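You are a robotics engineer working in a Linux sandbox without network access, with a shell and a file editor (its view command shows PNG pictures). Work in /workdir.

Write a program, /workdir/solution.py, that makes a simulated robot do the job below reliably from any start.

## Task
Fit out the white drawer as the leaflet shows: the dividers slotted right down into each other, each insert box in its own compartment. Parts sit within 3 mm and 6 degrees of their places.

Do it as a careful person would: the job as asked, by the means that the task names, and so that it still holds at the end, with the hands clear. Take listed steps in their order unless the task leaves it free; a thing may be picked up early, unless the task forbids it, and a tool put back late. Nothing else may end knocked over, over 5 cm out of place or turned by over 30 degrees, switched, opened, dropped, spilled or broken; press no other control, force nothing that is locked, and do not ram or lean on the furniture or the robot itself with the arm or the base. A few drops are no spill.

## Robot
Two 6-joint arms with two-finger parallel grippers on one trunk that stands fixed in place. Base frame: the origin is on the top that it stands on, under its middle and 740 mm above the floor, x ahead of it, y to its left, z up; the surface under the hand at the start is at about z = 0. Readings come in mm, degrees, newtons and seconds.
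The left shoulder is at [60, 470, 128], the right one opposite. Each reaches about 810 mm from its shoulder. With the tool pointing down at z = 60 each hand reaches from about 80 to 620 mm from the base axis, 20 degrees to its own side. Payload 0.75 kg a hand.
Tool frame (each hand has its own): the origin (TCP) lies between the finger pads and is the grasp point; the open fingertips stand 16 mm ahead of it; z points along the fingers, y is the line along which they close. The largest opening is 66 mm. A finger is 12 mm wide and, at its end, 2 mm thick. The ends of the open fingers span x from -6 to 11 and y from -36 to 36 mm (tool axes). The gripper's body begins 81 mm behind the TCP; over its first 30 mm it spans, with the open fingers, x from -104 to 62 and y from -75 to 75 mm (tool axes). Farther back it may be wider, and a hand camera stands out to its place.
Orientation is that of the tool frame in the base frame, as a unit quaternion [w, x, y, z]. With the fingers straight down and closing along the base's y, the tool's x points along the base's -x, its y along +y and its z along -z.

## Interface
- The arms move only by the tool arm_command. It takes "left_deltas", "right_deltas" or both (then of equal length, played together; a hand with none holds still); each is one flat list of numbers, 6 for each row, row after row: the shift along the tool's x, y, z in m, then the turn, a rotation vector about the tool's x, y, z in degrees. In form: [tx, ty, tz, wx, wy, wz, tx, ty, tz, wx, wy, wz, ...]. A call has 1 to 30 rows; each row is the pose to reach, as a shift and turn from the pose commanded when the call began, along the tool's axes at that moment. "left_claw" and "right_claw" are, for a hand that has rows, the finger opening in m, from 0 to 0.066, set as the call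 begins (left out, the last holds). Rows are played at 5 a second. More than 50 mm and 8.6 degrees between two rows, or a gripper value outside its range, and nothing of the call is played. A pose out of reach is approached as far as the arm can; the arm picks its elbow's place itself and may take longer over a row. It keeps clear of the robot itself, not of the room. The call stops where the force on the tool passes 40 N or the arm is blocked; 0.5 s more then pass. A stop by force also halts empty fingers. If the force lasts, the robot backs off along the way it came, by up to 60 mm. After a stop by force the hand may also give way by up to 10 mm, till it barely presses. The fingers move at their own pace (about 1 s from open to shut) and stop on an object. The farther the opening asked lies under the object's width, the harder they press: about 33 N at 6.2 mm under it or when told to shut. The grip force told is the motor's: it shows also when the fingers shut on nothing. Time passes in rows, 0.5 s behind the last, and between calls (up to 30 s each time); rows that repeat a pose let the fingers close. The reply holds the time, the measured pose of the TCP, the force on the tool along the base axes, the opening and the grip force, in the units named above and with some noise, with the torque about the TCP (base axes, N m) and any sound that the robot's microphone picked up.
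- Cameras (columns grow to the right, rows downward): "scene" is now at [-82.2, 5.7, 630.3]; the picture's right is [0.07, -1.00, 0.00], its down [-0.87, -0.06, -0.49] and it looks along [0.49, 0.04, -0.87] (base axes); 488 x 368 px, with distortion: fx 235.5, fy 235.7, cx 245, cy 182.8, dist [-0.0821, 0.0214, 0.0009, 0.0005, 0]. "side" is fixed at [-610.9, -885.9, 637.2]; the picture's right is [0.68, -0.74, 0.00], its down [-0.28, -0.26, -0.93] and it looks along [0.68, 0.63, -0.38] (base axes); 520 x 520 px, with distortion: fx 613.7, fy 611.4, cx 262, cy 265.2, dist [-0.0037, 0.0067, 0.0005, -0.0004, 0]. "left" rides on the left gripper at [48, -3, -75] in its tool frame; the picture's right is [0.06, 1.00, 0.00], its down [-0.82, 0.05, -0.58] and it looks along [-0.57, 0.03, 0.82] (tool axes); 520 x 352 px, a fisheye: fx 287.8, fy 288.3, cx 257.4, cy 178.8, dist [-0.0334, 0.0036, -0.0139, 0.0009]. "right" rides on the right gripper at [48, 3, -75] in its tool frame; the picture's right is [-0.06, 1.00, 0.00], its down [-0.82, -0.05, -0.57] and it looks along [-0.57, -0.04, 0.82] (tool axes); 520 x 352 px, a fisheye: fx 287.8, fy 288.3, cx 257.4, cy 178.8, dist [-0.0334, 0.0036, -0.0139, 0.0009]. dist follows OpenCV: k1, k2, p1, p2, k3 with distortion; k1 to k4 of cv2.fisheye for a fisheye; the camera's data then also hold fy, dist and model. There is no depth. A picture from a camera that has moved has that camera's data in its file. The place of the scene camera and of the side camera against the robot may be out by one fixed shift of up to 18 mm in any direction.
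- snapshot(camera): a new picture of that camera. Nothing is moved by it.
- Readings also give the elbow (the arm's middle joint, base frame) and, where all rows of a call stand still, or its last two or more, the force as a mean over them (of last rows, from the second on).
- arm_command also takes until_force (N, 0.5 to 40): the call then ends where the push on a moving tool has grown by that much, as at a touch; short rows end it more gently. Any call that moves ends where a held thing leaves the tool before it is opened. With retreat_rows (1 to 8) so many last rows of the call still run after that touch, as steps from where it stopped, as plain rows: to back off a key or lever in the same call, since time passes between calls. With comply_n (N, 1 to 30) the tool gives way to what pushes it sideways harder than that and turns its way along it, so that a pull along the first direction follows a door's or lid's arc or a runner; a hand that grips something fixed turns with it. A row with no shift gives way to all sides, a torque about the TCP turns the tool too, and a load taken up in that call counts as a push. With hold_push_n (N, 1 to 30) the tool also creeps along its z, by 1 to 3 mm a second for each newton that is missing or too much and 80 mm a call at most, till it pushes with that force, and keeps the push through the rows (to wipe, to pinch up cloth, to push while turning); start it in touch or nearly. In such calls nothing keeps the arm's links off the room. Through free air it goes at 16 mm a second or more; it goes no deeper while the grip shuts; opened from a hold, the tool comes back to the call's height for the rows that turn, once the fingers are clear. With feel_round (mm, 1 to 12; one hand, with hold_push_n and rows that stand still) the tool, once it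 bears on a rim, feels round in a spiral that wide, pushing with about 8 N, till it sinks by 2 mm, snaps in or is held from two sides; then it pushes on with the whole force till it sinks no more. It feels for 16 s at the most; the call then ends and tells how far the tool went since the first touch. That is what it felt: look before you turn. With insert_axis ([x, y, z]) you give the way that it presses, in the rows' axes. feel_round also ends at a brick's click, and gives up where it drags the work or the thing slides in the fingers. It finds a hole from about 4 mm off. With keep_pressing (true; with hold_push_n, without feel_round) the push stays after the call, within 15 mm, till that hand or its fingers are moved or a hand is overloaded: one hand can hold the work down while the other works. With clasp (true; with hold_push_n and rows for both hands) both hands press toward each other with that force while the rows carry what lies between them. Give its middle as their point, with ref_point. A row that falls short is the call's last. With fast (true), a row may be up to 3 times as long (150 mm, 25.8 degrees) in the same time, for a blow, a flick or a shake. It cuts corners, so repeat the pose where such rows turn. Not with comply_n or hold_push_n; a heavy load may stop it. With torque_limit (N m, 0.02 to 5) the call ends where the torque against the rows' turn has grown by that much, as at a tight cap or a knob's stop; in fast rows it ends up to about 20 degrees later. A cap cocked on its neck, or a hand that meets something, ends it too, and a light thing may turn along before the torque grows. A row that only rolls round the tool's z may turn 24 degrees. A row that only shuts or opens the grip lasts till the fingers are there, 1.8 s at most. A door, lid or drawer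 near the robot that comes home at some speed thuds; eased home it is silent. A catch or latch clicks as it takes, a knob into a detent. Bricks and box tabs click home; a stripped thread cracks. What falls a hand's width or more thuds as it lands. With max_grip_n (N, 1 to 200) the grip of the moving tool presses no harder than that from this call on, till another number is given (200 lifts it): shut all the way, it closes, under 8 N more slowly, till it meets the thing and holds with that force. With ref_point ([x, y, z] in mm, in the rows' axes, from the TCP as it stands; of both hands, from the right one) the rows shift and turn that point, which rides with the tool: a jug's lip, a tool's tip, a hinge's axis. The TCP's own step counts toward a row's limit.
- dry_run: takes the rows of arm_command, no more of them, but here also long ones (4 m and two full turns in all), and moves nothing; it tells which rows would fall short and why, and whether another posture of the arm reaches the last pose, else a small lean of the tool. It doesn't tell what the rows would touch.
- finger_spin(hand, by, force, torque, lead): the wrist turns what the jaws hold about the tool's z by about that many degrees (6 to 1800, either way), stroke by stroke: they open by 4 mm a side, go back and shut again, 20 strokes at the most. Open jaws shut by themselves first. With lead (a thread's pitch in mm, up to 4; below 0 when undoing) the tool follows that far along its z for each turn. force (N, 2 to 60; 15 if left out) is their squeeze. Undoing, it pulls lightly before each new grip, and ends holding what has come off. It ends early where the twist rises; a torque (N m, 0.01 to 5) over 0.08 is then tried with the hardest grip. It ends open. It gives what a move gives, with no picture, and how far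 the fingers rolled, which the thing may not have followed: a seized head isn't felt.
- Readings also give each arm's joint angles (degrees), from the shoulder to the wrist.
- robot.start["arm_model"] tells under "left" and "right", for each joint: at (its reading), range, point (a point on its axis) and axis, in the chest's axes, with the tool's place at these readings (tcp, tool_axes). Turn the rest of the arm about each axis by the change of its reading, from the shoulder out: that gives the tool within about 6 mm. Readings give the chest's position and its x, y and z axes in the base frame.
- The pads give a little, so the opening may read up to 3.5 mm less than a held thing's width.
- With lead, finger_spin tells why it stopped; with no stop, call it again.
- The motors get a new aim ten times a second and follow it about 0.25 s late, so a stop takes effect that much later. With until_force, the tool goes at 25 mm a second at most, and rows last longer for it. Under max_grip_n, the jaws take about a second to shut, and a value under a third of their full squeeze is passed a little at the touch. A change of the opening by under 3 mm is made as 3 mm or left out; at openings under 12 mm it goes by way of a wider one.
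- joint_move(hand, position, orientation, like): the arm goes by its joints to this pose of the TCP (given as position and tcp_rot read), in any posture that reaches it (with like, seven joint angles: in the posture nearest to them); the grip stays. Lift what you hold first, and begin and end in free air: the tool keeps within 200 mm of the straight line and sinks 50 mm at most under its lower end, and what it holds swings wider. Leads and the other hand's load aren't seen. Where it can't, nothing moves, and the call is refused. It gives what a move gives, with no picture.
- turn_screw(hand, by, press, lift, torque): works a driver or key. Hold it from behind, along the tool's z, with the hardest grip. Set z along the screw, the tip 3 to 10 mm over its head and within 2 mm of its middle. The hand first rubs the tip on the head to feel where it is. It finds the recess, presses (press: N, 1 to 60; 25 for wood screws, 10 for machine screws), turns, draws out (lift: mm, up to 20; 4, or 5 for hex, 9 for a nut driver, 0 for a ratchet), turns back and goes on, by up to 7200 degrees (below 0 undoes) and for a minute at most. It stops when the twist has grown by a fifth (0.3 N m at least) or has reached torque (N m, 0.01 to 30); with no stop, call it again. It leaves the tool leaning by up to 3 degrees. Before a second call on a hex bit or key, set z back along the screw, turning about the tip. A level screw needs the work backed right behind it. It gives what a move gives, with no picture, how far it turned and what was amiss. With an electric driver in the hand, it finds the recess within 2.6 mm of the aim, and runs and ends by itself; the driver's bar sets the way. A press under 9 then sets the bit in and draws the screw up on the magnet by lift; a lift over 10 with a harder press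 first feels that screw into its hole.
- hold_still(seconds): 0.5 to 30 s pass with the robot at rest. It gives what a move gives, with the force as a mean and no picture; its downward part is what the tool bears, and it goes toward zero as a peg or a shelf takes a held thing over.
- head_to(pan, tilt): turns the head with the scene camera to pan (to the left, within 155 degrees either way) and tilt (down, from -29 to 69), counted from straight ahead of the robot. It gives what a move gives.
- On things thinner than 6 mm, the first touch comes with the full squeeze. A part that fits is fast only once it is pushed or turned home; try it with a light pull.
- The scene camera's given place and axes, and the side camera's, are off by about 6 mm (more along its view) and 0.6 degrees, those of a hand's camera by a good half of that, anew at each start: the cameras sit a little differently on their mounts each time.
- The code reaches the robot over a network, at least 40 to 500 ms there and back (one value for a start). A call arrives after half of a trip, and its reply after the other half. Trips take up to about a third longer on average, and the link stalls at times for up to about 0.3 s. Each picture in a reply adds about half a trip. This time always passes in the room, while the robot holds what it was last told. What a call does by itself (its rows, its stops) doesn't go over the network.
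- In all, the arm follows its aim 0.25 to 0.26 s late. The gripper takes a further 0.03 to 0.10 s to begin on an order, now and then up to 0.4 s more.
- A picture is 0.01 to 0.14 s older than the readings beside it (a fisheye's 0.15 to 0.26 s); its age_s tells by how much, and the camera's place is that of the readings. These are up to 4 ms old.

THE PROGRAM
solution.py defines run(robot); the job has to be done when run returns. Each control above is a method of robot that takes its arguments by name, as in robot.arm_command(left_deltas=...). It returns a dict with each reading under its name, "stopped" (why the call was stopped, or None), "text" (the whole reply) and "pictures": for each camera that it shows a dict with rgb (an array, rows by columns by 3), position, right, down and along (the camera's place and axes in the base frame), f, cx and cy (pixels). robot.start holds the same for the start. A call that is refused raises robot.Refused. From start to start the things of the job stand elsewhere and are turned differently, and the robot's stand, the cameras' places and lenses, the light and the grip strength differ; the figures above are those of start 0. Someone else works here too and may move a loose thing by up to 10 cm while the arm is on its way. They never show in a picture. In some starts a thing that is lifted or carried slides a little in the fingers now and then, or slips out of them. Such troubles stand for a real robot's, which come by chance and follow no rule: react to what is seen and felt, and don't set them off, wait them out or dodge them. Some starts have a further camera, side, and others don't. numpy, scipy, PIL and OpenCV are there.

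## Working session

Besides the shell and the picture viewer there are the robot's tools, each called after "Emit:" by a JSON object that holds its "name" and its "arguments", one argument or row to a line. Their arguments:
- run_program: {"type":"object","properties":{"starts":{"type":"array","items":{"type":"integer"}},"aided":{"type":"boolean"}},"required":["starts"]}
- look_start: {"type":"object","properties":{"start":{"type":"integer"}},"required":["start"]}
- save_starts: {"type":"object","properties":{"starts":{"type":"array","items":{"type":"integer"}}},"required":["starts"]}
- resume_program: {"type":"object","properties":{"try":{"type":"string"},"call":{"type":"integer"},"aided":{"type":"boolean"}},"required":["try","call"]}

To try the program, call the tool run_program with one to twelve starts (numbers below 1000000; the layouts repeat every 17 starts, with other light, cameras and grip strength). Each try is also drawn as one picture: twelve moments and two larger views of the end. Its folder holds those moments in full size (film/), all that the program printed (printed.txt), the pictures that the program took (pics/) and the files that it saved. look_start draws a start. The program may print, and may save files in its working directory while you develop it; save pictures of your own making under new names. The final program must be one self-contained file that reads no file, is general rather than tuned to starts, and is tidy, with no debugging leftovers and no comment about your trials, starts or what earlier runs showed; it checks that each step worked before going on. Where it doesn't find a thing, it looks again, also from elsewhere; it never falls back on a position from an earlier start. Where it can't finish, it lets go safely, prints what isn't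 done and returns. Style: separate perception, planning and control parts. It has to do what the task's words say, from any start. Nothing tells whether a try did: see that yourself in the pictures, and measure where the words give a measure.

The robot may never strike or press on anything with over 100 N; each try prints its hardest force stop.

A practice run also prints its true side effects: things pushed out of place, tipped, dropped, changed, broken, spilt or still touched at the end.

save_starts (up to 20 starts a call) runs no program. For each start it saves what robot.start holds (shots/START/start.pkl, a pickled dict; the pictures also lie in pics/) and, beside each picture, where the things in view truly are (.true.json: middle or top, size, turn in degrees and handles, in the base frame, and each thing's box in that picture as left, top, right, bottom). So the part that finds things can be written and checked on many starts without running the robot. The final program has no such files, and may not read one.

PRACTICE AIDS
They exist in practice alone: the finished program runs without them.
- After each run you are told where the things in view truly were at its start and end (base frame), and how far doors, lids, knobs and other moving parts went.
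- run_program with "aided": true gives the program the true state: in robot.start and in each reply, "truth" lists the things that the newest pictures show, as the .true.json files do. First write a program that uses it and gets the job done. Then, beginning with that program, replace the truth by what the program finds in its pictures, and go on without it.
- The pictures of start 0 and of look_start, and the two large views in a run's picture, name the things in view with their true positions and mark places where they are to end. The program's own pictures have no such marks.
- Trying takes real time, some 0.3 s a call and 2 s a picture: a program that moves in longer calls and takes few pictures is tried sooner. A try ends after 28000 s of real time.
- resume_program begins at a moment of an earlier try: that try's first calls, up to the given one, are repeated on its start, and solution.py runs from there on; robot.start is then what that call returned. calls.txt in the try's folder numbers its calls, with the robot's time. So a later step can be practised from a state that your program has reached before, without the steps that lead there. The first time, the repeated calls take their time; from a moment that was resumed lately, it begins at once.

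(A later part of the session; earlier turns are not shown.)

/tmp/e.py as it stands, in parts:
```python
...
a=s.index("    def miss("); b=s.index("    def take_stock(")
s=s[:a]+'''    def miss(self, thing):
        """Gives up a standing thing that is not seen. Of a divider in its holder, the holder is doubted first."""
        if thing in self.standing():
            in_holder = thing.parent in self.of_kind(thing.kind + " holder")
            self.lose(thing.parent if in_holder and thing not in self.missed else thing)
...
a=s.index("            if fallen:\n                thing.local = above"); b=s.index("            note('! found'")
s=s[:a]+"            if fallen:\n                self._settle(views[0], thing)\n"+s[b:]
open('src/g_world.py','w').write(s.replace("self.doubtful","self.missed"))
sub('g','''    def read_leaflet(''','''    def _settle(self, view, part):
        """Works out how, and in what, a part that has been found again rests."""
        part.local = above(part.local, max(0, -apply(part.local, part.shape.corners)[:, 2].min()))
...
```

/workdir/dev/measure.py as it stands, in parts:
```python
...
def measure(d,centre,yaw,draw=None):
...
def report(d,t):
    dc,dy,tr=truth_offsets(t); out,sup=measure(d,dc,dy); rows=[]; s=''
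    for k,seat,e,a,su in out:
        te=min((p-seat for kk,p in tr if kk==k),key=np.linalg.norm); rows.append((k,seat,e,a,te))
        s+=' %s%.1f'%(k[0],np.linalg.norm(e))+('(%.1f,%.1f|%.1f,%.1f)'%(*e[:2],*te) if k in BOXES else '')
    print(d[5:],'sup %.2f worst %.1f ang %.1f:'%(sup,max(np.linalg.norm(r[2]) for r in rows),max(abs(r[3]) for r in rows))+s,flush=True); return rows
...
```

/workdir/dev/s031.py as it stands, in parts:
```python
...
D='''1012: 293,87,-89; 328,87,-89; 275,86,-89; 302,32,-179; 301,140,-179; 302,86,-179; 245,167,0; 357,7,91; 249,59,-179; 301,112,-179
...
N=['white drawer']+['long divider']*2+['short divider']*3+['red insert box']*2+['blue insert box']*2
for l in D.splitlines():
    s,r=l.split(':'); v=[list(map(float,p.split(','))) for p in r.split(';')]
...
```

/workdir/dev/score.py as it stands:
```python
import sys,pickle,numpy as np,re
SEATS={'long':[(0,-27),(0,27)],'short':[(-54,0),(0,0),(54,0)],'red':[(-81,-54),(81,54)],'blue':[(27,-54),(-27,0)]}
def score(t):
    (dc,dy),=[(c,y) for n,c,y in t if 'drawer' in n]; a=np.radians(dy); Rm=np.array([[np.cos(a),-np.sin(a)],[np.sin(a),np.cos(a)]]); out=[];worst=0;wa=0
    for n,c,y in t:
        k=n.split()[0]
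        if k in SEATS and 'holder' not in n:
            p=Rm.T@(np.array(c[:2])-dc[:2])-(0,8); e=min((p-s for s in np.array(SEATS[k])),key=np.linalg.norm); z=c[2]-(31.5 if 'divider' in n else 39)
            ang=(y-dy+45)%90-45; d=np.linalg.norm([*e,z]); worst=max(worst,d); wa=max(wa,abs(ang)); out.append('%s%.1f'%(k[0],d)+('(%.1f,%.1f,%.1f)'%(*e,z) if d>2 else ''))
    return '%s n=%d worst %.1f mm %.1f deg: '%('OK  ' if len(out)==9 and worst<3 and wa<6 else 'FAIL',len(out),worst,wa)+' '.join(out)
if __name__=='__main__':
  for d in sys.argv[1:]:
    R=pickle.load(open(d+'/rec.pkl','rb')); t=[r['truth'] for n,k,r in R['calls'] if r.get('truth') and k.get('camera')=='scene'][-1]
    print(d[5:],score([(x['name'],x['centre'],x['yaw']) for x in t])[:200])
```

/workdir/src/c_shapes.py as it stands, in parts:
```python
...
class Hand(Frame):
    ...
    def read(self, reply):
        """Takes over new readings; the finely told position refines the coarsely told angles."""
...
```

View /tmp/m.png

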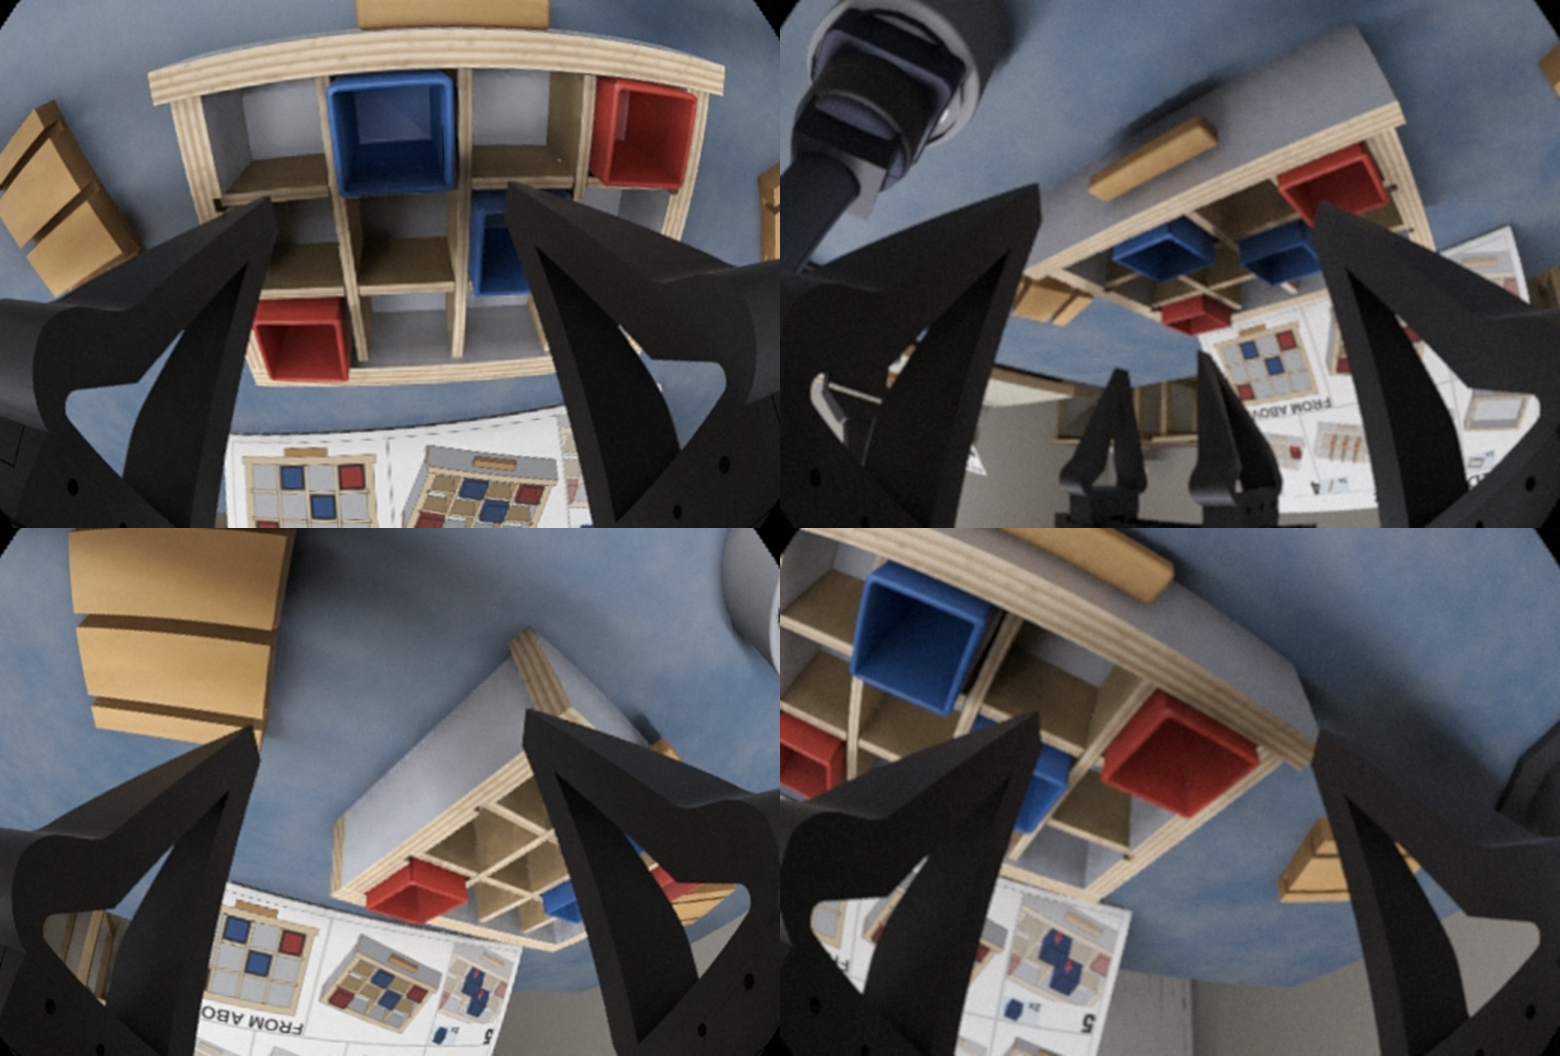

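```bash
cd /workdir && cat > dev/m031.py <<'EOF'
import sys,re
sys.path.insert(0,'dev')
import numpy as np
src=open('dev/s031.py').read()
exec(src[src.index("D='''"):src.index('for l in')])
import measure
for l in D.splitlines():
    s,r=l.split(':'); v=[list(map(float,p.split(','))) for p in r.split(';')]
    t=[(n,np.array([a[0],a[1],32 if 'divider' in n else 39]),a[2]) for n,a in zip(N,v)]
    try: measure.report('runs/031_start'+s,t)
    except Exception as e: print(s,repr(e))
EOF
time python3 dev/m031.py; grep -n "BOX_WALL\|foot=" src/c_shapes.py
```

```text
031_start1012 sup 0.99 worst 1.9 ang 1.6: l0.1 l0.7 s1.1 s1.6 s1.0 r1.1(-0.9,-0.6|0.2,-0.6) r1.5(-1.1,1.1|0.1,0.6) b0.6(0.3,0.2|0.2,1.5) b1.9(1.8,-0.3|2.1,0.4)
031_start1013 sup 0.97 worst 1.6 ang 1.0: l0.4 l0.3 s0.4 s0.6 s0.4 r1.4(0.0,-1.4|0.2,-1.6) r0.7(-0.5,0.5|-0.9,0.6) b1.0(0.4,0.9|1.2,0.5) b1.6(0.4,-1.6|0.1,-1.5)
031_start1014 sup 0.96 worst 1.7 ang 1.0: l0.1 l0.2 s0.6 s0.7 s1.2 r1.7(0.8,1.5|0.3,0.7) r1.5(1.5,0.0|0.8,1.4) b1.5(1.0,-1.1|-0.5,-0.7) b1.7(1.4,1.0|0.5,0.6)
031_start1015 sup 0.98 worst 2.9 ang 2.4: l0.3 l0.6 s0.5 s0.9 s0.4 r0.9(-0.5,0.8|-0.5,0.2) r2.9(1.5,2.4|0.3,-0.2) b0.7(-0.5,0.4|-1.4,-0.4) b0.7(0.4,-0.1|0.3,-1.6)
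031_start1016 sup 0.98 worst 1.8 ang 0.9: l0.7 l0.7 s0.5 s0.3 s0.8 r1.4(1.0,-1.0|0.0,-1.0) r1.3(1.2,0.6|1.0,1.0) b1.8(-1.8,-0.1|-1.0,0.0) b0.9(-0.3,-0.8|-1.0,0.0)
031_start1017 sup 0.96 worst 1.7 ang 1.2: l0.3 l0.5 s0.8 s0.6 s0.9 r1.7(1.2,1.1|-0.6,1.8) r0.5(-0.4,-0.3|-0.8,0.2) b1.4(-1.4,0.2|-1.6,1.1) b0.4(-0.2,-0.1|-0.7,1.0)
031_start1018 sup 0.98 worst 1.2 ang 1.4: l0.2 l0.7 s1.0 s0.5 s1.2 r0.4(0.2,-0.1|-0.5,1.1) r1.2(0.3,1.2|-0.1,-1.1) b1.2(-0.8,0.9|-1.4,0.9) b1.0(0.3,-1.0|-1.3,-1.0)
031_start1019 sup 0.96 worst 1.9 ang 1.2: l0.9 l0.8 s1.5 s1.9 s0.2 r1.6(1.4,-0.4|1.6,-0.6) r1.3(-0.9,-0.9|-0.6,-1.5) b0.9(0.8,0.2|-0.2,-1.0) b0.7(-0.1,-0.1|0.4,-1.1)
031_start1020 sup 0.97 worst 1.8 ang 0.9: l0.9 l0.5 s1.2 s0.9 s1.0 r0.6(-0.4,0.4|1.4,-0.6) r1.8(-0.0,1.8|0.9,0.9) b1.8(0.9,1.5|2.8,1.9) b0.9(0.6,-0.7|1.0,0.3)
031_start1021 sup 0.97 worst 1.3 ang 1.0: l0.2 l0.8 s0.6 s0.6 s1.1 r0.9(-0.6,0.6|-0.5,1.7) r1.0(0.6,0.8|1.0,-0.6) b1.3(-0.2,1.2|-1.0,1.1) b1.1(-0.8,0.8|0.2,-0.3)
031_start1022 sup 0.95 worst 2.7 ang 1.3: l0.1 l0.6 s0.4 s0.6 s0.5 r0.6(0.6,0.0|0.6,0.0) r0.6(0.1,0.5|-1.4,1.4) b0.2(-0.0,-0.2|-1.1,-0.7) b2.7(1.3,2.3|0.5,1.0)
031_start1023 sup 0.97 worst 1.9 ang 1.4: l0.5 l0.3 s1.2 s0.9 s1.2 r1.8(0.3,1.8|0.1,0.8) r1.9(1.9,-0.1|1.2,0.6) b0.0(0.0,0.0|0.4,0.7) b1.3(1.1,-0.7|1.4,0.1)
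18:BOX, BOX_HEIGHT, BOX_WALL = 46.0, 60.0, 3.0
29:    def __init__(self, blocks, rounding=0.0, foot=1.0):
120:    out, core, inner = BOX / 2 - np.array([0, 0.5, 1]) * BOX_WALL
121:    blocks = [(-out, out, -out, out, 0, 1, colour), (-inner, inner, -inner, inner, 1, BOX_WALL, inside)]
125:    return Shape(blocks, rounding=1.8, foot=0.925)
real	0m7.372s
user	0m14.070s
sys	0m0.172s
```

Emit:
{"name": "run_program", "arguments": {
  "starts": [1024,1025,1026,1027,1028,1029,1030,1031,1032,1033,1034,1035]
}}

```text
start 1024: the program ran to its end; ended at 697 s after 384 calls; force stops 0; side effects: none; picture: runs/032_start1024/film.png
truly, at the start (base frame, mm): white drawer middle [300.0, 85.0, 31.0], turned -94.0 degrees; long divider middle [191.0, 382.0, 29.0], turned -109.0 degrees; long divider middle [248.0, 363.0, 29.0], turned -109.0 degrees; short divider middle [232.0, -196.0, 29.0], turned -67.0 degrees; short divider middle [278.0, -176.0, 29.0], turned -67.0 degrees; short divider middle [324.0, -156.0, 29.0], turned -67.0 degrees; red insert box middle [406.0, 361.0, 30.0], turned 44.0 degrees; red insert box middle [437.0, -103.0, 30.0], turned 58.0 degrees; blue insert box middle [431.0, -251.0, 30.0], turned -173.0 degrees; blue insert box middle [399.0, 279.0, 30.0], turned -110.0 degrees; wide slotted holder middle [278.0, -176.0, 11.0], turned -67.0 degrees; short slotted holder middle [219.0, 373.0, 11.0], turned -109.0 degrees; leaflet middle [599.0, 100.0, 133.0], turned -90.0 degrees
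truly, at the end (base frame, mm): white drawer middle [300.0, 85.0, 31.0], turned -94.0 degrees; long divider middle [282.0, 86.0, 32.0], turned 86.0 degrees; long divider middle [336.0, 83.0, 32.0], turned -94.0 degrees; short divider middle [305.0, 30.0, 32.0], turned 177.0 degrees; short divider middle [313.0, 138.0, 32.0], turned 176.0 degrees; short divider middle [309.0, 84.0, 32.0], turned -4.0 degrees; red insert box middle [261.0, 168.0, 39.0], turned 88.0 degrees; red insert box middle [358.0, 1.0, 39.0], turned 87.0 degrees; blue insert box middle [253.0, 62.0, 39.0], turned 177.0 degrees; blue insert box middle [310.0, 111.0, 39.0], turned 178.0 degrees; short slotted holder middle [217.0, 374.0, 11.0], turned -109.0 degrees; wide slotted holder middle [278.0, -176.0, 11.0], turned -67.0 degrees
Trouble: the red insert box is not seen where it should be
The drawer is fitted out.

start 1025: the program ran to its end; ended at 626 s after 383 calls; force stops 0; side effects: none; picture: runs/032_start1025/film.png
truly, at the start (base frame, mm): white drawer middle [289.0, 15.0, 31.0], turned -88.0 degrees; long divider middle [212.0, 301.0, 29.0], turned -121.0 degrees; long divider middle [263.0, 270.0, 29.0], turned -121.0 degrees; short divider middle [133.0, -272.0, 29.0], turned -64.0 degrees; short divider middle [178.0, -250.0, 29.0], turned -64.0 degrees; short divider middle [223.0, -228.0, 29.0], turned -64.0 degrees; red insert box middle [374.0, 299.0, 30.0], turned 41.0 degrees; red insert box middle [405.0, -242.0, 30.0], turned -122.0 degrees; blue insert box middle [399.0, -395.0, 30.0], turned -73.0 degrees; blue insert box middle [531.0, 313.0, 30.0], turned -164.0 degrees; wide slotted holder middle [178.0, -250.0, 11.0], turned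 -64.0 degrees; short slotted holder middle [237.0, 285.0, 11.0], turned -121.0 degrees; leaflet middle [588.0, -7.0, 133.0], turned -92.0 degrees
truly, at the end (base frame, mm): white drawer middle [289.0, 15.0, 31.0], turned -88.0 degrees; long divider middle [324.0, 16.0, 32.0], turned -88.0 degrees; long divider middle [270.0, 14.0, 32.0], turned -88.0 degrees; short divider middle [295.0, 69.0, 32.0], turned -178.0 degrees; short divider middle [299.0, -38.0, 32.0], turned -178.0 degrees; short divider middle [296.0, 16.0, 32.0], turned -178.0 degrees; red insert box middle [239.0, 94.0, 39.0], turned 92.0 degrees; red insert box middle [355.0, -64.0, 39.0], turned -88.0 degrees; blue insert box middle [245.0, -13.0, 39.0], turned -88.0 degrees; blue insert box middle [297.0, 41.0, 39.0], turned 92.0 degrees; short slotted holder middle [235.0, 286.0, 11.0], turned -121.0 degrees; wide slotted holder middle [175.0, -252.0, 11.0], turned -64.0 degrees
The drawer is fitted out.

start 1026: the program ran to its end; ended at 657 s after 376 calls; force stops 0; side effects: none; picture: runs/032_start1026/film.png
truly, at the start (base frame, mm): white drawer middle [253.0, -17.0, 31.0], turned -5.0 degrees; long divider middle [201.0, 220.0, 29.0], turned -55.0 degrees; long divider middle [250.0, 255.0, 29.0], turned -55.0 degrees; short divider middle [182.0, -257.0, 29.0], turned -117.0 degrees; short divider middle [227.0, -280.0, 29.0], turned -117.0 degrees; short divider middle [271.0, -302.0, 29.0], turned -117.0 degrees; red insert box middle [364.0, 315.0, 30.0], turned -38.0 degrees; red insert box middle [401.0, -293.0, 30.0], turned 93.0 degrees; blue insert box middle [513.0, -346.0, 30.0], turned -94.0 degrees; blue insert box middle [411.0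, 215.0, 30.0], turned 97.0 degrees; short slotted holder middle [225.0, 238.0, 11.0], turned -55.0 degrees; wide slotted holder middle [227.0, -280.0, 11.0], turned -117.0 degrees; leaflet middle [549.0, -50.0, 133.0], turned -90.0 degrees
truly, at the end (base frame, mm): white drawer middle [252.0, -17.0, 31.0], turned -5.0 degrees; long divider middle [255.0, 18.0, 32.0], turned -5.0 degrees; long divider middle [251.0, -36.0, 32.0], turned -5.0 degrees; short divider middle [253.0, -9.0, 32.0], turned -95.0 degrees; short divider middle [306.0, -14.0, 32.0], turned -95.0 degrees; short divider middle [199.0, -4.0, 32.0], turned -95.0 degrees; red insert box middle [338.0, 38.0, 39.0], turned -97.0 degrees; red insert box middle [168.0, -54.0, 39.0], turned 174.0 degrees; blue insert box middle [276.0, -65.0, 39.0], turned -5.0 degrees; blue insert box middle [227.0, -7.0, 39.0], turned -4.0 degrees; wide slotted holder middle [228.0, -280.0, 11.0], turned -117.0 degrees; short slotted holder middle [225.0, 237.0, 11.0], turned -55.0 degrees
The drawer is fitted out.

start 1027: the program ran to its end; ended at 623 s after 365 calls; force stops 0; side effects: none; picture: runs/032_start1027/film.png
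truly, at the start (base frame, mm): white drawer middle [280.0, -2.0, 31.0], turned -91.0 degrees; long divider middle [243.0, 298.0, 29.0], turned -70.0 degrees; long divider middle [300.0, 319.0, 29.0], turned -70.0 degrees; short divider middle [127.0, -241.0, 29.0], turned -117.0 degrees; short divider middle [172.0, -264.0, 29.0], turned -117.0 degrees; short divider middle [216.0, -287.0, 29.0], turned -117.0 degrees; red insert box middle [464.0, 280.0, 30.0], turned -163.0 degrees; red insert box middle [398.0, -216.0, 30.0], turned -79.0 degrees; blue insert box middle [442.0, -344.0, 30.0], turned 13.0 degrees; blue insert box middle [425.0, 98.0, 30.0], turned 176.0 degrees; short slotted holder middle [272.0, 309.0, 11.0], turned -70.0 degrees; leaflet middle [601.0, 7.0, 133.0], turned -91.0 degrees; wide slotted holder middle [172.0, -264.0, 11.0], turned -117.0 degrees
truly, at the end (base frame, mm): white drawer middle [280.0, -2.0, 31.0], turned -91.0 degrees; long divider middle [314.0, -2.0, 32.0], turned -91.0 degrees; long divider middle [261.0, -1.0, 32.0], turned -91.0 degrees; short divider middle [287.0, -55.0, 32.0], turned 179.0 degrees; short divider middle [289.0, 53.0, 32.0], turned 179.0 degrees; short divider middle [287.0, -1.0, 32.0], turned 179.0 degrees; red insert box middle [235.0, 80.0, 39.0], turned 179.0 degrees; red insert box middle [341.0, -82.0, 39.0], turned -1.0 degrees; blue insert box middle [234.0, -27.0, 39.0], turned -1.0 degrees; blue insert box middle [288.0, 26.0, 39.0], turned 89.0 degrees; short slotted holder middle [272.0, 309.0, 11.0], turned -70.0 degrees; wide slotted holder middle [171.0, -264.0, 11.0], turned -117.0 degrees
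The drawer is fitted out.

start 1028: the program ran to its end; ended at 655 s after 385 calls; force stops 0; side effects: none; picture: runs/032_start1028/film.png
truly, at the start (base frame, mm): white drawer middle [278.0, 3.0, 31.0], turned -174.0 degrees; long divider middle [241.0, 306.0, 29.0], turned -84.0 degrees; long divider middle [300.0, 312.0, 29.0], turned -84.0 degrees; short divider middle [177.0, -294.0, 29.0], turned -84.0 degrees; short divider middle [227.0, -289.0, 29.0], turned -84.0 degrees; short divider middle [277.0, -285.0, 29.0], turned -84.0 degrees; red insert box middle [560.0, 280.0, 30.0], turned -52.0 degrees; red insert box middle [398.0, -171.0, 30.0], turned -104.0 degrees; blue insert box middle [413.0, -334.0, 30.0], turned -153.0 degrees; blue insert box middle [375.0, 245.0, 30.0], turned -128.0 degrees; short slotted holder middle [270.0, 309.0, 11.0], turned -84.0 degrees; wide slotted holder middle [227.0, -289.0, 11.0], turned -84.0 degrees; leaflet middle [602.0, -12.0, 133.0], turned -89.0 degrees
truly, at the end (base frame, mm): white drawer middle [306.0, 55.0, 31.0], turned -174.0 degrees; long divider middle [310.0, 21.0, 32.0], turned 6.0 degrees; long divider middle [304.0, 75.0, 32.0], turned 6.0 degrees; short divider middle [307.0, 47.0, 32.0], turned -84.0 degrees; short divider middle [361.0, 53.0, 32.0], turned -84.0 degrees; short divider middle [254.0, 42.0, 32.0], turned -84.0 degrees; red insert box middle [381.0, 109.0, 39.0], turned -174.0 degrees; red insert box middle [232.0, -14.0, 39.0], turned -87.0 degrees; blue insert box middle [333.0, 49.0, 39.0], turned -83.0 degrees; blue insert box middle [274.0, 98.0, 39.0], turned -174.0 degrees; short slotted holder middle [271.0, 309.0, 11.0],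 turned -84.0 degrees; wide slotted holder middle [226.0, -290.0, 11.0], turned -85.0 degrees
Trouble: the drawer is not seen where it should be
The drawer is fitted out.

start 1029: the program ran to its end; ended at 651 s after 411 calls; force stops 0; side effects: none; picture: runs/032_start1029/film.png
truly, at the start (base frame, mm): white drawer middle [293.0, 87.0, 31.0], turned -89.0 degrees; long divider middle [215.0, 356.0, 29.0], turned -110.0 degrees; long divider middle [271.0, 336.0, 29.0], turned -110.0 degrees; short divider middle [180.0, -231.0, 29.0], turned -64.0 degrees; short divider middle [225.0, -209.0, 29.0], turned -64.0 degrees; short divider middle [270.0, -187.0, 29.0], turned -64.0 degrees; red insert box middle [530.0, 378.0, 30.0], turned 3.0 degrees; red insert box middle [391.0, -143.0, 30.0], turned 63.0 degrees; blue insert box middle [470.0, -259.0, 30.0], turned -135.0 degrees; blue insert box middle [381.0, 289.0, 30.0], turned -82.0 degrees; short slotted holder middle [243.0, 346.0, 11.0], turned -110.0 degrees; wide slotted holder middle [225.0, -209.0, 11.0], turned -64.0 degrees; leaflet middle [599.0, 50.0, 133.0], turned -90.0 degrees
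truly, at the end (base frame, mm): white drawer middle [293.0, 87.0, 31.0], turned -89.0 degrees; long divider middle [329.0, 87.0, 32.0], turned -89.0 degrees; long divider middle [275.0, 86.0, 32.0], turned -89.0 degrees; short divider middle [303.0, 33.0, 32.0], turned -178.0 degrees; short divider middle [301.0, 140.0, 32.0], turned -179.0 degrees; short divider middle [302.0, 87.0, 32.0], turned -179.0 degrees; red insert box middle [246.0, 166.0, 39.0], turned 1.0 degrees; red insert box middle [357.0, 7.0, 39.0], turned 92.0 degrees; blue insert box middle [248.0, 58.0, 39.0], turned 180.0 degrees; blue insert box middle [301.0, 113.0, 39.0], turned -179.0 degrees; short slotted holder middle [242.0, 346.0, 11.0], turned -110.0 degrees; wide slotted holder middle [223.0, -210.0, 11.0], turned -65.0 degrees
The drawer is fitted out.

start 1030: the program ran to its end; ended at 619 s after 375 calls; force stops 0; side effects: none; picture: runs/032_start1030/film.png
truly, at the start (base frame, mm): white drawer middle [289.0, -54.0, 31.0], turned -89.0 degrees; long divider middle [174.0, 260.0, 29.0], turned -92.0 degrees; long divider middle [234.0, 258.0, 29.0], turned -92.0 degrees; short divider middle [131.0, -315.0, 29.0], turned -67.0 degrees; short divider middle [177.0, -296.0, 29.0], turned -67.0 degrees; short divider middle [223.0, -276.0, 29.0], turned -67.0 degrees; red insert box middle [317.0, 272.0, 30.0], turned -93.0 degrees; red insert box middle [349.0, -309.0, 30.0], turned -91.0 degrees; blue insert box middle [381.0, -441.0, 30.0], turned 36.0 degrees; blue insert box middle [328.0, 166.0, 30.0], turned 118.0 degrees; leaflet middle [521.0, -102.0, 133.0], turned -90.0 degrees; wide slotted holder middle [177.0, -296.0, 11.0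], turned -67.0 degrees; short slotted holder middle [204.0, 259.0, 11.0], turned -92.0 degrees
truly, at the end (base frame, mm): white drawer middle [289.0, -54.0, 31.0], turned -89.0 degrees; long divider middle [324.0, -53.0, 32.0], turned -89.0 degrees; long divider middle [270.0, -54.0, 32.0], turned -89.0 degrees; short divider middle [298.0, -107.0, 32.0], turned -179.0 degrees; short divider middle [297.0, -53.0, 32.0], turned -179.0 degrees; short divider middle [296.0, 1.0, 32.0], turned -179.0 degrees; red insert box middle [241.0, 25.0, 39.0], turned -89.0 degrees; red insert box middle [351.0, -133.0, 39.0], turned 1.0 degrees; blue insert box middle [244.0, -82.0, 39.0], turned 0.0 degrees; blue insert box middle [297.0, -25.0, 39.0], turned 92.0 degrees; wide slotted holder middle [176.0, -296.0, 11.0], turned -67.0 degrees; short slotted holder middle [204.0, 259.0, 11.0], turned -92.0 degrees; leaflet middle [521.0, -102.0, 133.0], turned -90.0 degrees
The drawer is fitted out.

start 1031: the program ran to its end; ended at 698 s after 408 calls; force stops 0; side effects: none; picture: runs/032_start1031/film.png
truly, at the start (base frame, mm): white drawer middle [368.0, 46.0, 31.0], turned -93.0 degrees; long divider middle [176.0, 332.0, 29.0], turned -106.0 degrees; long divider middle [233.0, 316.0, 29.0], turned -106.0 degrees; short divider middle [203.0, -201.0, 29.0], turned -84.0 degrees; short divider middle [252.0, -196.0, 29.0], turned -84.0 degrees; short divider middle [302.0, -191.0, 29.0], turned -84.0 degrees; red insert box middle [446.0, 369.0, 30.0], turned -51.0 degrees; red insert box middle [428.0, -144.0, 30.0], turned -111.0 degrees; blue insert box middle [500.0, -247.0, 30.0], turned -47.0 degrees; blue insert box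 middle [409.0, 295.0, 30.0], turned -87.0 degrees; wide slotted holder middle [252.0, -196.0, 11.0], turned -84.0 degrees; short slotted holder middle [204.0, 324.0, 11.0], turned -106.0 degrees; leaflet middle [599.0, 50.0, 133.0], turned -90.0 degrees
truly, at the end (base frame, mm): white drawer middle [368.0, 46.0, 31.0], turned -93.0 degrees; long divider middle [348.0, 47.0, 32.0], turned -93.0 degrees; long divider middle [403.0, 44.0, 32.0], turned -93.0 degrees; short divider middle [373.0, -8.0, 32.0], turned 178.0 degrees; short divider middle [378.0, 99.0, 32.0], turned 178.0 degrees; short divider middle [376.0, 45.0, 32.0], turned 177.0 degrees; red insert box middle [326.0, 129.0, 39.0], turned -92.0 degrees; red insert box middle [425.0, -37.0, 39.0], turned -90.0 degrees; blue insert box middle [320.0, 22.0, 39.0], turned -90.0 degrees; blue insert box middle [378.0, 72.0, 39.0], turned 177.0 degrees; short slotted holder middle [203.0, 325.0, 11.0], turned -106.0 degrees; wide slotted holder middle [253.0, -196.0, 11.0], turned -84.0 degrees
The drawer is fitted out.

start 1032: the program ran to its end; ended at 687 s after 378 calls; force stops 0; side effects: none; picture: runs/032_start1032/film.png
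truly, at the start (base frame, mm): white drawer middle [292.0, 22.0, 31.0], turned 93.0 degrees; long divider middle [225.0, 291.0, 29.0], turned -69.0 degrees; long divider middle [281.0, 312.0, 29.0], turned -69.0 degrees; short divider middle [181.0, -282.0, 29.0], turned -102.0 degrees; short divider middle [230.0, -292.0, 29.0], turned -102.0 degrees; short divider middle [279.0, -302.0, 29.0], turned -102.0 degrees; red insert box middle [393.0, 329.0, 30.0], turned 108.0 degrees; red insert box middle [355.0, -223.0, 30.0], turned 26.0 degrees; blue insert box middle [488.0, -337.0, 30.0], turned -87.0 degrees; blue insert box middle [407.0, 200.0, 30.0], turned -64.0 degrees; leaflet middle [556.0, -8.0, 133.0], turned -91.0 degrees; wide slotted holder middle [230.0, -292.0, 11.0], turned -102.0 degrees; short slotted holder middle [253.0, 302.0, 11.0], turned -69.0 degrees
truly, at the end (base frame, mm): white drawer middle [292.0, 22.0, 31.0], turned 93.0 degrees; long divider middle [257.0, 19.0, 32.0], turned -87.0 degrees; long divider middle [311.0, 22.0, 32.0], turned -87.0 degrees; short divider middle [281.0, 75.0, 32.0], turned -177.0 degrees; short divider middle [284.0, 21.0, 32.0], turned -177.0 degrees; short divider middle [287.0, -34.0, 32.0], turned -177.0 degrees; red insert box middle [227.0, 99.0, 39.0], turned 3.0 degrees; red insert box middle [341.0, -58.0, 39.0], turned 5.0 degrees; blue insert box middle [285.0, -6.0, 39.0], turned 2.0 degrees; blue insert box middle [336.0, 51.0, 39.0], turned 0.0 degrees; short slotted holder middle [251.0, 301.0, 11.0], turned -69.0 degrees; wide slotted holder middle [229.0, -292.0, 11.0], turned -102.0 degrees
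The drawer is fitted out.

start 1033: the program ran to its end; ended at 613 s after 375 calls; force stops 0; side effects: none; picture: runs/032_start1033/film.png
truly, at the start (base frame, mm): white drawer middle [292.0, -50.0, 31.0], turned -90.0 degrees; long divider middle [178.0, 249.0, 29.0], turned -91.0 degrees; long divider middle [238.0, 248.0, 29.0], turned -91.0 degrees; short divider middle [138.0, -255.0, 29.0], turned -108.0 degrees; short divider middle [186.0, -271.0, 29.0], turned -108.0 degrees; short divider middle [234.0, -286.0, 29.0], turned -108.0 degrees; red insert box middle [322.0, 292.0, 30.0], turned 21.0 degrees; red insert box middle [439.0, -137.0, 30.0], turned -113.0 degrees; blue insert box middle [446.0, -392.0, 30.0], turned -88.0 degrees; blue insert box middle [399.0, 167.0, 30.0], turned -64.0 degrees; wide slotted holder middle [186.0, -271.0, 11.0], turned -108.0 degrees; short slotted holder middle [208.0, 248.0, 11.0], turned -91.0 degrees; leaflet middle [604.0, -91.0, 133.0], turned -89.0 degrees
truly, at the end (base frame, mm): white drawer middle [291.0, -50.0, 31.0], turned -90.0 degrees; long divider middle [327.0, -49.0, 32.0], turned -90.0 degrees; long divider middle [273.0, -49.0, 32.0], turned -90.0 degrees; short divider middle [299.0, -103.0, 32.0], turned -179.0 degrees; short divider middle [299.0, -49.0, 32.0], turned -180.0 degrees; short divider middle [299.0, 5.0, 32.0], turned -179.0 degrees; red insert box middle [245.0, 30.0, 39.0], turned 91.0 degrees; red insert box middle [353.0, -131.0, 39.0], turned 0.0 degrees; blue insert box middle [246.0, -76.0, 39.0], turned -89.0 degrees; blue insert box middle [299.0, -22.0, 39.0], turned -90.0 degrees; wide slotted holder middle [185.0, -271.0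, 11.0], turned -108.0 degrees; short slotted holder middle [208.0, 249.0, 11.0], turned -91.0 degrees
The drawer is fitted out.

start 1034: the program ran to its end; ended at 677 s after 401 calls; force stops 0; side effects: none; picture: runs/032_start1034/film.png
truly, at the start (base frame, mm): white drawer middle [260.0, -48.0, 31.0], turned -88.0 degrees; long divider middle [160.0, 263.0, 29.0], turned -115.0 degrees; long divider middle [214.0, 237.0, 29.0], turned -115.0 degrees; short divider middle [184.0, -284.0, 29.0], turned -83.0 degrees; short divider middle [234.0, -278.0, 29.0], turned -83.0 degrees; short divider middle [283.0, -272.0, 29.0], turned -83.0 degrees; red insert box middle [310.0, 227.0, 30.0], turned 1.0 degrees; red insert box middle [373.0, -237.0, 30.0], turned 114.0 degrees; blue insert box middle [449.0, -342.0, 30.0], turned 160.0 degrees; blue insert box middle [366.0, 153.0, 30.0], turned 66.0 degrees; wide slotted holder middle [234.0, -278.0, 11.0], turned -83.0 degrees; leaflet middle [533.0, -71.0, 133.0], turned -94.0 degrees; short slotted holder middle [187.0, 250.0, 11.0], turned -115.0 degrees
truly, at the end (base frame, mm): white drawer middle [260.0, -48.0, 31.0], turned -88.0 degrees; long divider middle [296.0, -46.0, 32.0], turned -88.0 degrees; long divider middle [242.0, -48.0, 32.0], turned -88.0 degrees; short divider middle [271.0, -101.0, 32.0], turned -178.0 degrees; short divider middle [269.0, -47.0, 32.0], turned -178.0 degrees; short divider middle [267.0, 7.0, 32.0], turned -178.0 degrees; red insert box middle [212.0, 31.0, 39.0], turned 91.0 degrees; red insert box middle [326.0, -127.0, 39.0], turned -178.0 degrees; blue insert box middle [214.0, -76.0, 39.0], turned 92.0 degrees; blue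 insert box middle [269.0, -21.0, 39.0], turned 2.0 degrees; wide slotted holder middle [231.0, -279.0, 11.0], turned -84.0 degrees; short slotted holder middle [185.0, 251.0, 11.0], turned -115.0 degrees
The drawer is fitted out.

start 1035: the program ran to its end; ended at 717 s after 417 calls; force stops 0; side effects: none; picture: runs/032_start1035/film.png
truly, at the start (base frame, mm): white drawer middle [330.0, -37.0, 31.0], turned 88.0 degrees; long divider middle [201.0, 257.0, 29.0], turned -72.0 degrees; long divider middle [258.0, 276.0, 29.0], turned -72.0 degrees; short divider middle [89.0, -269.0, 29.0], turned -96.0 degrees; short divider middle [138.0, -274.0, 29.0], turned -96.0 degrees; short divider middle [188.0, -279.0, 29.0], turned -96.0 degrees; red insert box middle [481.0, 274.0, 30.0], turned -86.0 degrees; red insert box middle [350.0, -227.0, 30.0], turned -86.0 degrees; blue insert box middle [430.0, -266.0, 30.0], turned 82.0 degrees; blue insert box middle [344.0, 138.0, 30.0], turned -76.0 degrees; short slotted holder middle [229.0, 267.0, 11.0], turned -72.0 degrees; leaflet middle [549.0, 0.0, 133.0], turned -90.0 degrees; wide slotted holder middle [138.0, -274.0, 11.0], turned -96.0 degrees
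truly, at the end (base frame, mm): white drawer middle [323.0, -44.0, 31.0], turned 88.0 degrees; long divider middle [342.0, -45.0, 32.0], turned -92.0 degrees; long divider middle [288.0, -43.0, 32.0], turned -92.0 degrees; short divider middle [318.0, 10.0, 32.0], turned 179.0 degrees; short divider middle [315.0, -44.0, 32.0], turned 177.0 degrees; short divider middle [313.0, -97.0, 32.0], turned 178.0 degrees; red insert box middle [265.0, 39.0, 39.0], turned -95.0 degrees; red insert box middle [366.0, -126.0, 39.0], turned -94.0 degrees; blue insert box middle [314.0, -72.0, 39.0], turned 178.0 degrees; blue insert box middle [371.0, -20.0, 39.0], turned -3.0 degrees; short slotted holder middle [231.0, 267.0, 11.0], turned -72.0 degrees; wide slotted holder middle [140.0, -274.0, 11.0], turned -96.0 degrees
The drawer is fitted out.
```

```bash
cd /workdir && cat > dev/s032.py <<'EOF'
import numpy as np,sys
sys.path.insert(0,'dev')
from score import score
import measure
D='''1024: 300,85,-94; 282,86,86; 336,83,-94; 305,30,177; 313,138,176; 309,84,-4; 261,168,88; 358,1,87; 253,62,177; 310,111,178
1025: 289,15,-88; 324,16,-88; 270,14,-88; 295,69,-178; 299,-38,-178; 296,16,-178; 239,94,92; 355,-64,-88; 245,-13,-88; 297,41,92
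1026: 252,-17,-5; 255,18,-5; 251,-36,-5; 253,-9,-95; 306,-14,-95; 199,-4,-95; 338,38,-97; 168,-54,174; 276,-65,-5; 227,-7,-4
1027: 280,-2,-91; 314,-2,-91; 261,-1,-91; 287,-55,179; 289,53,179; 287,-1,179; 235,80,179; 341,-82,-1; 234,-27,-1; 288,26,89
1028: 306,55,-174; 310,21,6; 304,75,6; 307,47,-84; 361,53,-84; 254,42,-84; 381,109,-174; 232,-14,-87; 333,49,-83; 274,98,-174
1029: 293,87,-89; 329,87,-89; 275,86,-89; 303,33,-178; 301,140,-179; 302,87,-179; 246,166,1; 357,7,92; 248,58,180; 301,113,-179
1030: 289,-54,-89; 324,-53,-89; 270,-54,-89; 298,-107,-179; 297,-53,-179; 296,1,-179; 241,25,-89; 351,-133,1; 244,-82,0; 297,-25,92
1031: 368,46,-93; 348,47,-93; 403,44,-93; 373,-8,178; 378,99,178; 376,45,177; 326,129,-92; 425,-37,-90; 320,22,-90; 378,72,177
1032: 292,22,93; 257,19,-87; 311,22,-87; 281,75,-177; 284,21,-177; 287,-34,-177; 227,99,3; 341,-58,5; 285,-6,2; 336,51,0
1033: 291,-50,-90; 327,-49,-90; 273,-49,-90; 299,-103,-179; 299,-49,-180; 299,5,-179; 245,30,91; 353,-131,0; 246,-76,-89; 299,-22,-90
1034: 260,-48,-88; 296,-46,-88; 242,-48,-88; 271,-101,-178; 269,-47,-178; 267,7,-178; 212,31,91; 326,-127,-178; 214,-76,92; 269,-21,2
1035: 323,-44,88; 342,-45,-92; 288,-43,-92; 318,10,179; 315,-44,177; 313,-97,178; 265,39,-95; 366,-126,-94; 314,-72,178; 371,-20,-3'''
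N=['white drawer']+['long divider']*2+['short divider']*3+['red insert box']*2+['blue insert box']*2
for l in D.splitlines():
    s,r=l.split(':'); v=[list(map(float,p.split(','))) for p in r.split(';')]
    t=[(n,np.array([a[0],a[1],32 if 'divider' in n else 39]),a[2]) for n,a in zip(N,v)]
    print(s,score(t))
    try: measure.report('runs/032_start'+s,t)
    except Exception as e: print(s,repr(e))
EOF
python3 dev/s032.py | cut -c1-190
```

```text
1024 OK   n=9 worst 2.1 mm 2.0 deg: l1.1 l1.3 s1.1 s1.4 s1.2 r1.6 r2.1(-1.3,1.7,0.0) b1.1 b0.4
032_start1024 sup 0.95 worst 1.8 ang 2.7: l0.1 l0.1 s1.0 s1.1 s1.8 r0.8(0.5,0.6|0.9,1.3) r1.7(-1.2,1.2|-1.3,1.7) b0.6(-0.2,0.3|-0.8,0.7) b1.7(1.4,-0.8|0.4,0.2)
1025 OK   n=9 worst 1.6 mm 0.0 deg: l0.5 l0.6 s0.6 s0.9 s1.3 r1.2 r1.2 b1.2 b1.6
032_start1025 sup 0.98 worst 2.4 ang 1.6: l1.0 l0.7 s0.7 s0.7 s0.5 r0.6(-0.1,-0.3|0.3,-1.2) r2.4(0.1,2.4|0.3,1.2) b2.0(-0.7,1.9|-0.6,1.0) b1.6(1.4,0.8|1.3,0.9)
1026 OK   n=9 worst 1.9 mm 2.0 deg: l0.5 l0.8 s0.6 s0.7 s0.6 r0.3 r1.9 b1.1 b1.2
032_start1026 sup 0.96 worst 2.0 ang 1.4: l0.4 l1.2 s0.6 s1.1 s0.5 r0.8(0.7,0.4|0.5,1.8) r1.2(-1.0,0.8|-0.1,0.3) b2.0(1.9,0.2|1.1,0.3) b1.0(0.6,0.5|1.2,-0.2)
1027 OK   n=9 worst 2.1 mm 0.0 deg: l1.3 l0.8 s1.2 s1.3 s1.6 r0.5 r2.1(-2.1,0.4,0.0) b1.3 b1.2
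032_start1027 sup 0.97 worst 2.5 ang 2.8: l1.8 l0.4 s1.5 s1.6 s1.3 r0.4(-0.1,0.3|-0.2,-0.4) r2.5(-1.7,1.8|-2.1,0.4) b1.6(-1.6,0.0|-1.2,0.4) b2.2(-2.2,0.1|-1.1,-0.5)
1028 OK   n=9 worst 1.2 mm 3.0 deg: l1.0 l1.2 s0.5 s0.7 s1.2 r0.8 r1.1 b1.1 b0.3
032_start1028 sup 0.94 worst 1.2 ang 0.4: l0.2 l0.4 s0.1 s0.3 s0.0 r0.7(0.1,-0.6|0.8,0.1) r0.0(0.0,0.0|-0.2,-1.1) b1.2(0.7,1.0|0.3,-0.1) b0.9(0.9,-0.1|0.8,0.8)
1029 OK   n=9 worst 1.6 mm 1.0 deg: l1.3 l1.3 s1.2 s1.6 s1.1 r1.3 r0.6 b1.3 b1.2
032_start1029 sup 0.96 worst 1.8 ang 1.8: l0.5 l0.6 s0.8 s1.3 s1.0 r1.3(0.2,1.2|1.2,0.4) r0.5(0.4,-0.1|0.1,0.6) b1.7(1.3,-1.1|1.2,0.5) b1.8(1.5,1.1|1.1,0.5)
1030 OK   n=9 worst 1.9 mm 1.0 deg: l0.6 l0.6 s1.0 s1.0 s1.0 r1.3 r1.7 b0.6 b1.9
032_start1030 sup 0.98 worst 3.2 ang 0.6: l0.4 l0.5 s0.7 s0.5 s0.7 r3.2(-1.2,-3.0|1.2,-0.6) r1.3(-0.6,-1.1|-0.9,-1.4) b1.0(-0.2,1.0|0.2,0.5) b1.3(-1.2,-0.1|-1.9,0.5)
1031 OK   n=9 worst 1.3 mm 3.0 deg: l1.1 l0.5 s0.6 s1.1 s0.8 r0.4 r1.3 b0.9 b0.8
032_start1031 sup 0.93 worst 2.1 ang 2.8: l0.5 l0.3 s0.7 s0.5 s2.1 r0.9(0.6,0.7|0.3,-0.3) r2.0(0.4,-1.9|-1.1,-0.7) b1.3(0.8,-1.0|-0.5,-0.7) b0.8(-0.0,0.5|0.5,0.6)
1032 OK   n=9 worst 1.9 mm 3.0 deg: l1.3 l1.1 s0.7 s0.8 s1.7 r1.3 r1.9 b0.7 b0.6
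032_start1032 sup 0.99 worst 1.7 ang 3.0: l0.8 l0.7 s0.8 s0.9 s0.5 r0.8(0.4,-0.5|-1.5,1.3) r1.7(-1.1,1.3|-0.7,-1.1) b0.7(-0.2,0.6|-0.3,0.5) b0.7(0.1,0.6|-0.6,0.5)
1033 OK   n=9 worst 1.5 mm 1.0 deg: l1.5 l1.5 s1.1 s1.1 s1.1 r1.0 r0.0 b1.4 b1.0
032_start1033 sup 0.94 worst 3.7 ang 1.1: l0.6 l0.6 s0.8 s0.5 s0.8 r3.7(-1.8,-3.2|1.0,0.0) r1.2(0.8,-0.9|0.0,0.0) b1.6(-1.6,0.3|-1.0,1.0) b0.9(-0.3,-0.8|-1.0,0.0)
1034 OK   n=9 worst 2.0 mm 1.0 deg: l1.4 l1.3 s1.4 s1.3 s1.3 r0.9 r1.2 b1.1 b2.0
032_start1034 sup 0.96 worst 1.1 ang 1.0: l0.5 l0.3 s0.5 s0.4 s0.4 r1.1(1.0,0.4|0.4,0.8) r0.5(0.4,0.4|0.3,1.2) b1.1(-0.7,-0.8|-0.6,-0.9) b0.5(0.1,0.5|0.3,1.9)
1035 OK   n=9 worst 1.8 mm 3.0 deg: l0.6 l0.5 s1.2 s0.6 s0.9 r1.1 r0.6 b1.3 b1.8
032_start1035 sup 0.97 worst 2.2 ang 0.5: l0.5 l0.3 s0.9 s0.2 s0.9 r1.1(0.8,-0.7|0.6,0.2) r2.2(-1.7,-1.5|-0.1,-1.1) b1.3(-1.2,-0.3|-1.3,-1.1) b0.5(0.4,0.0|-1.3,0.0)
```

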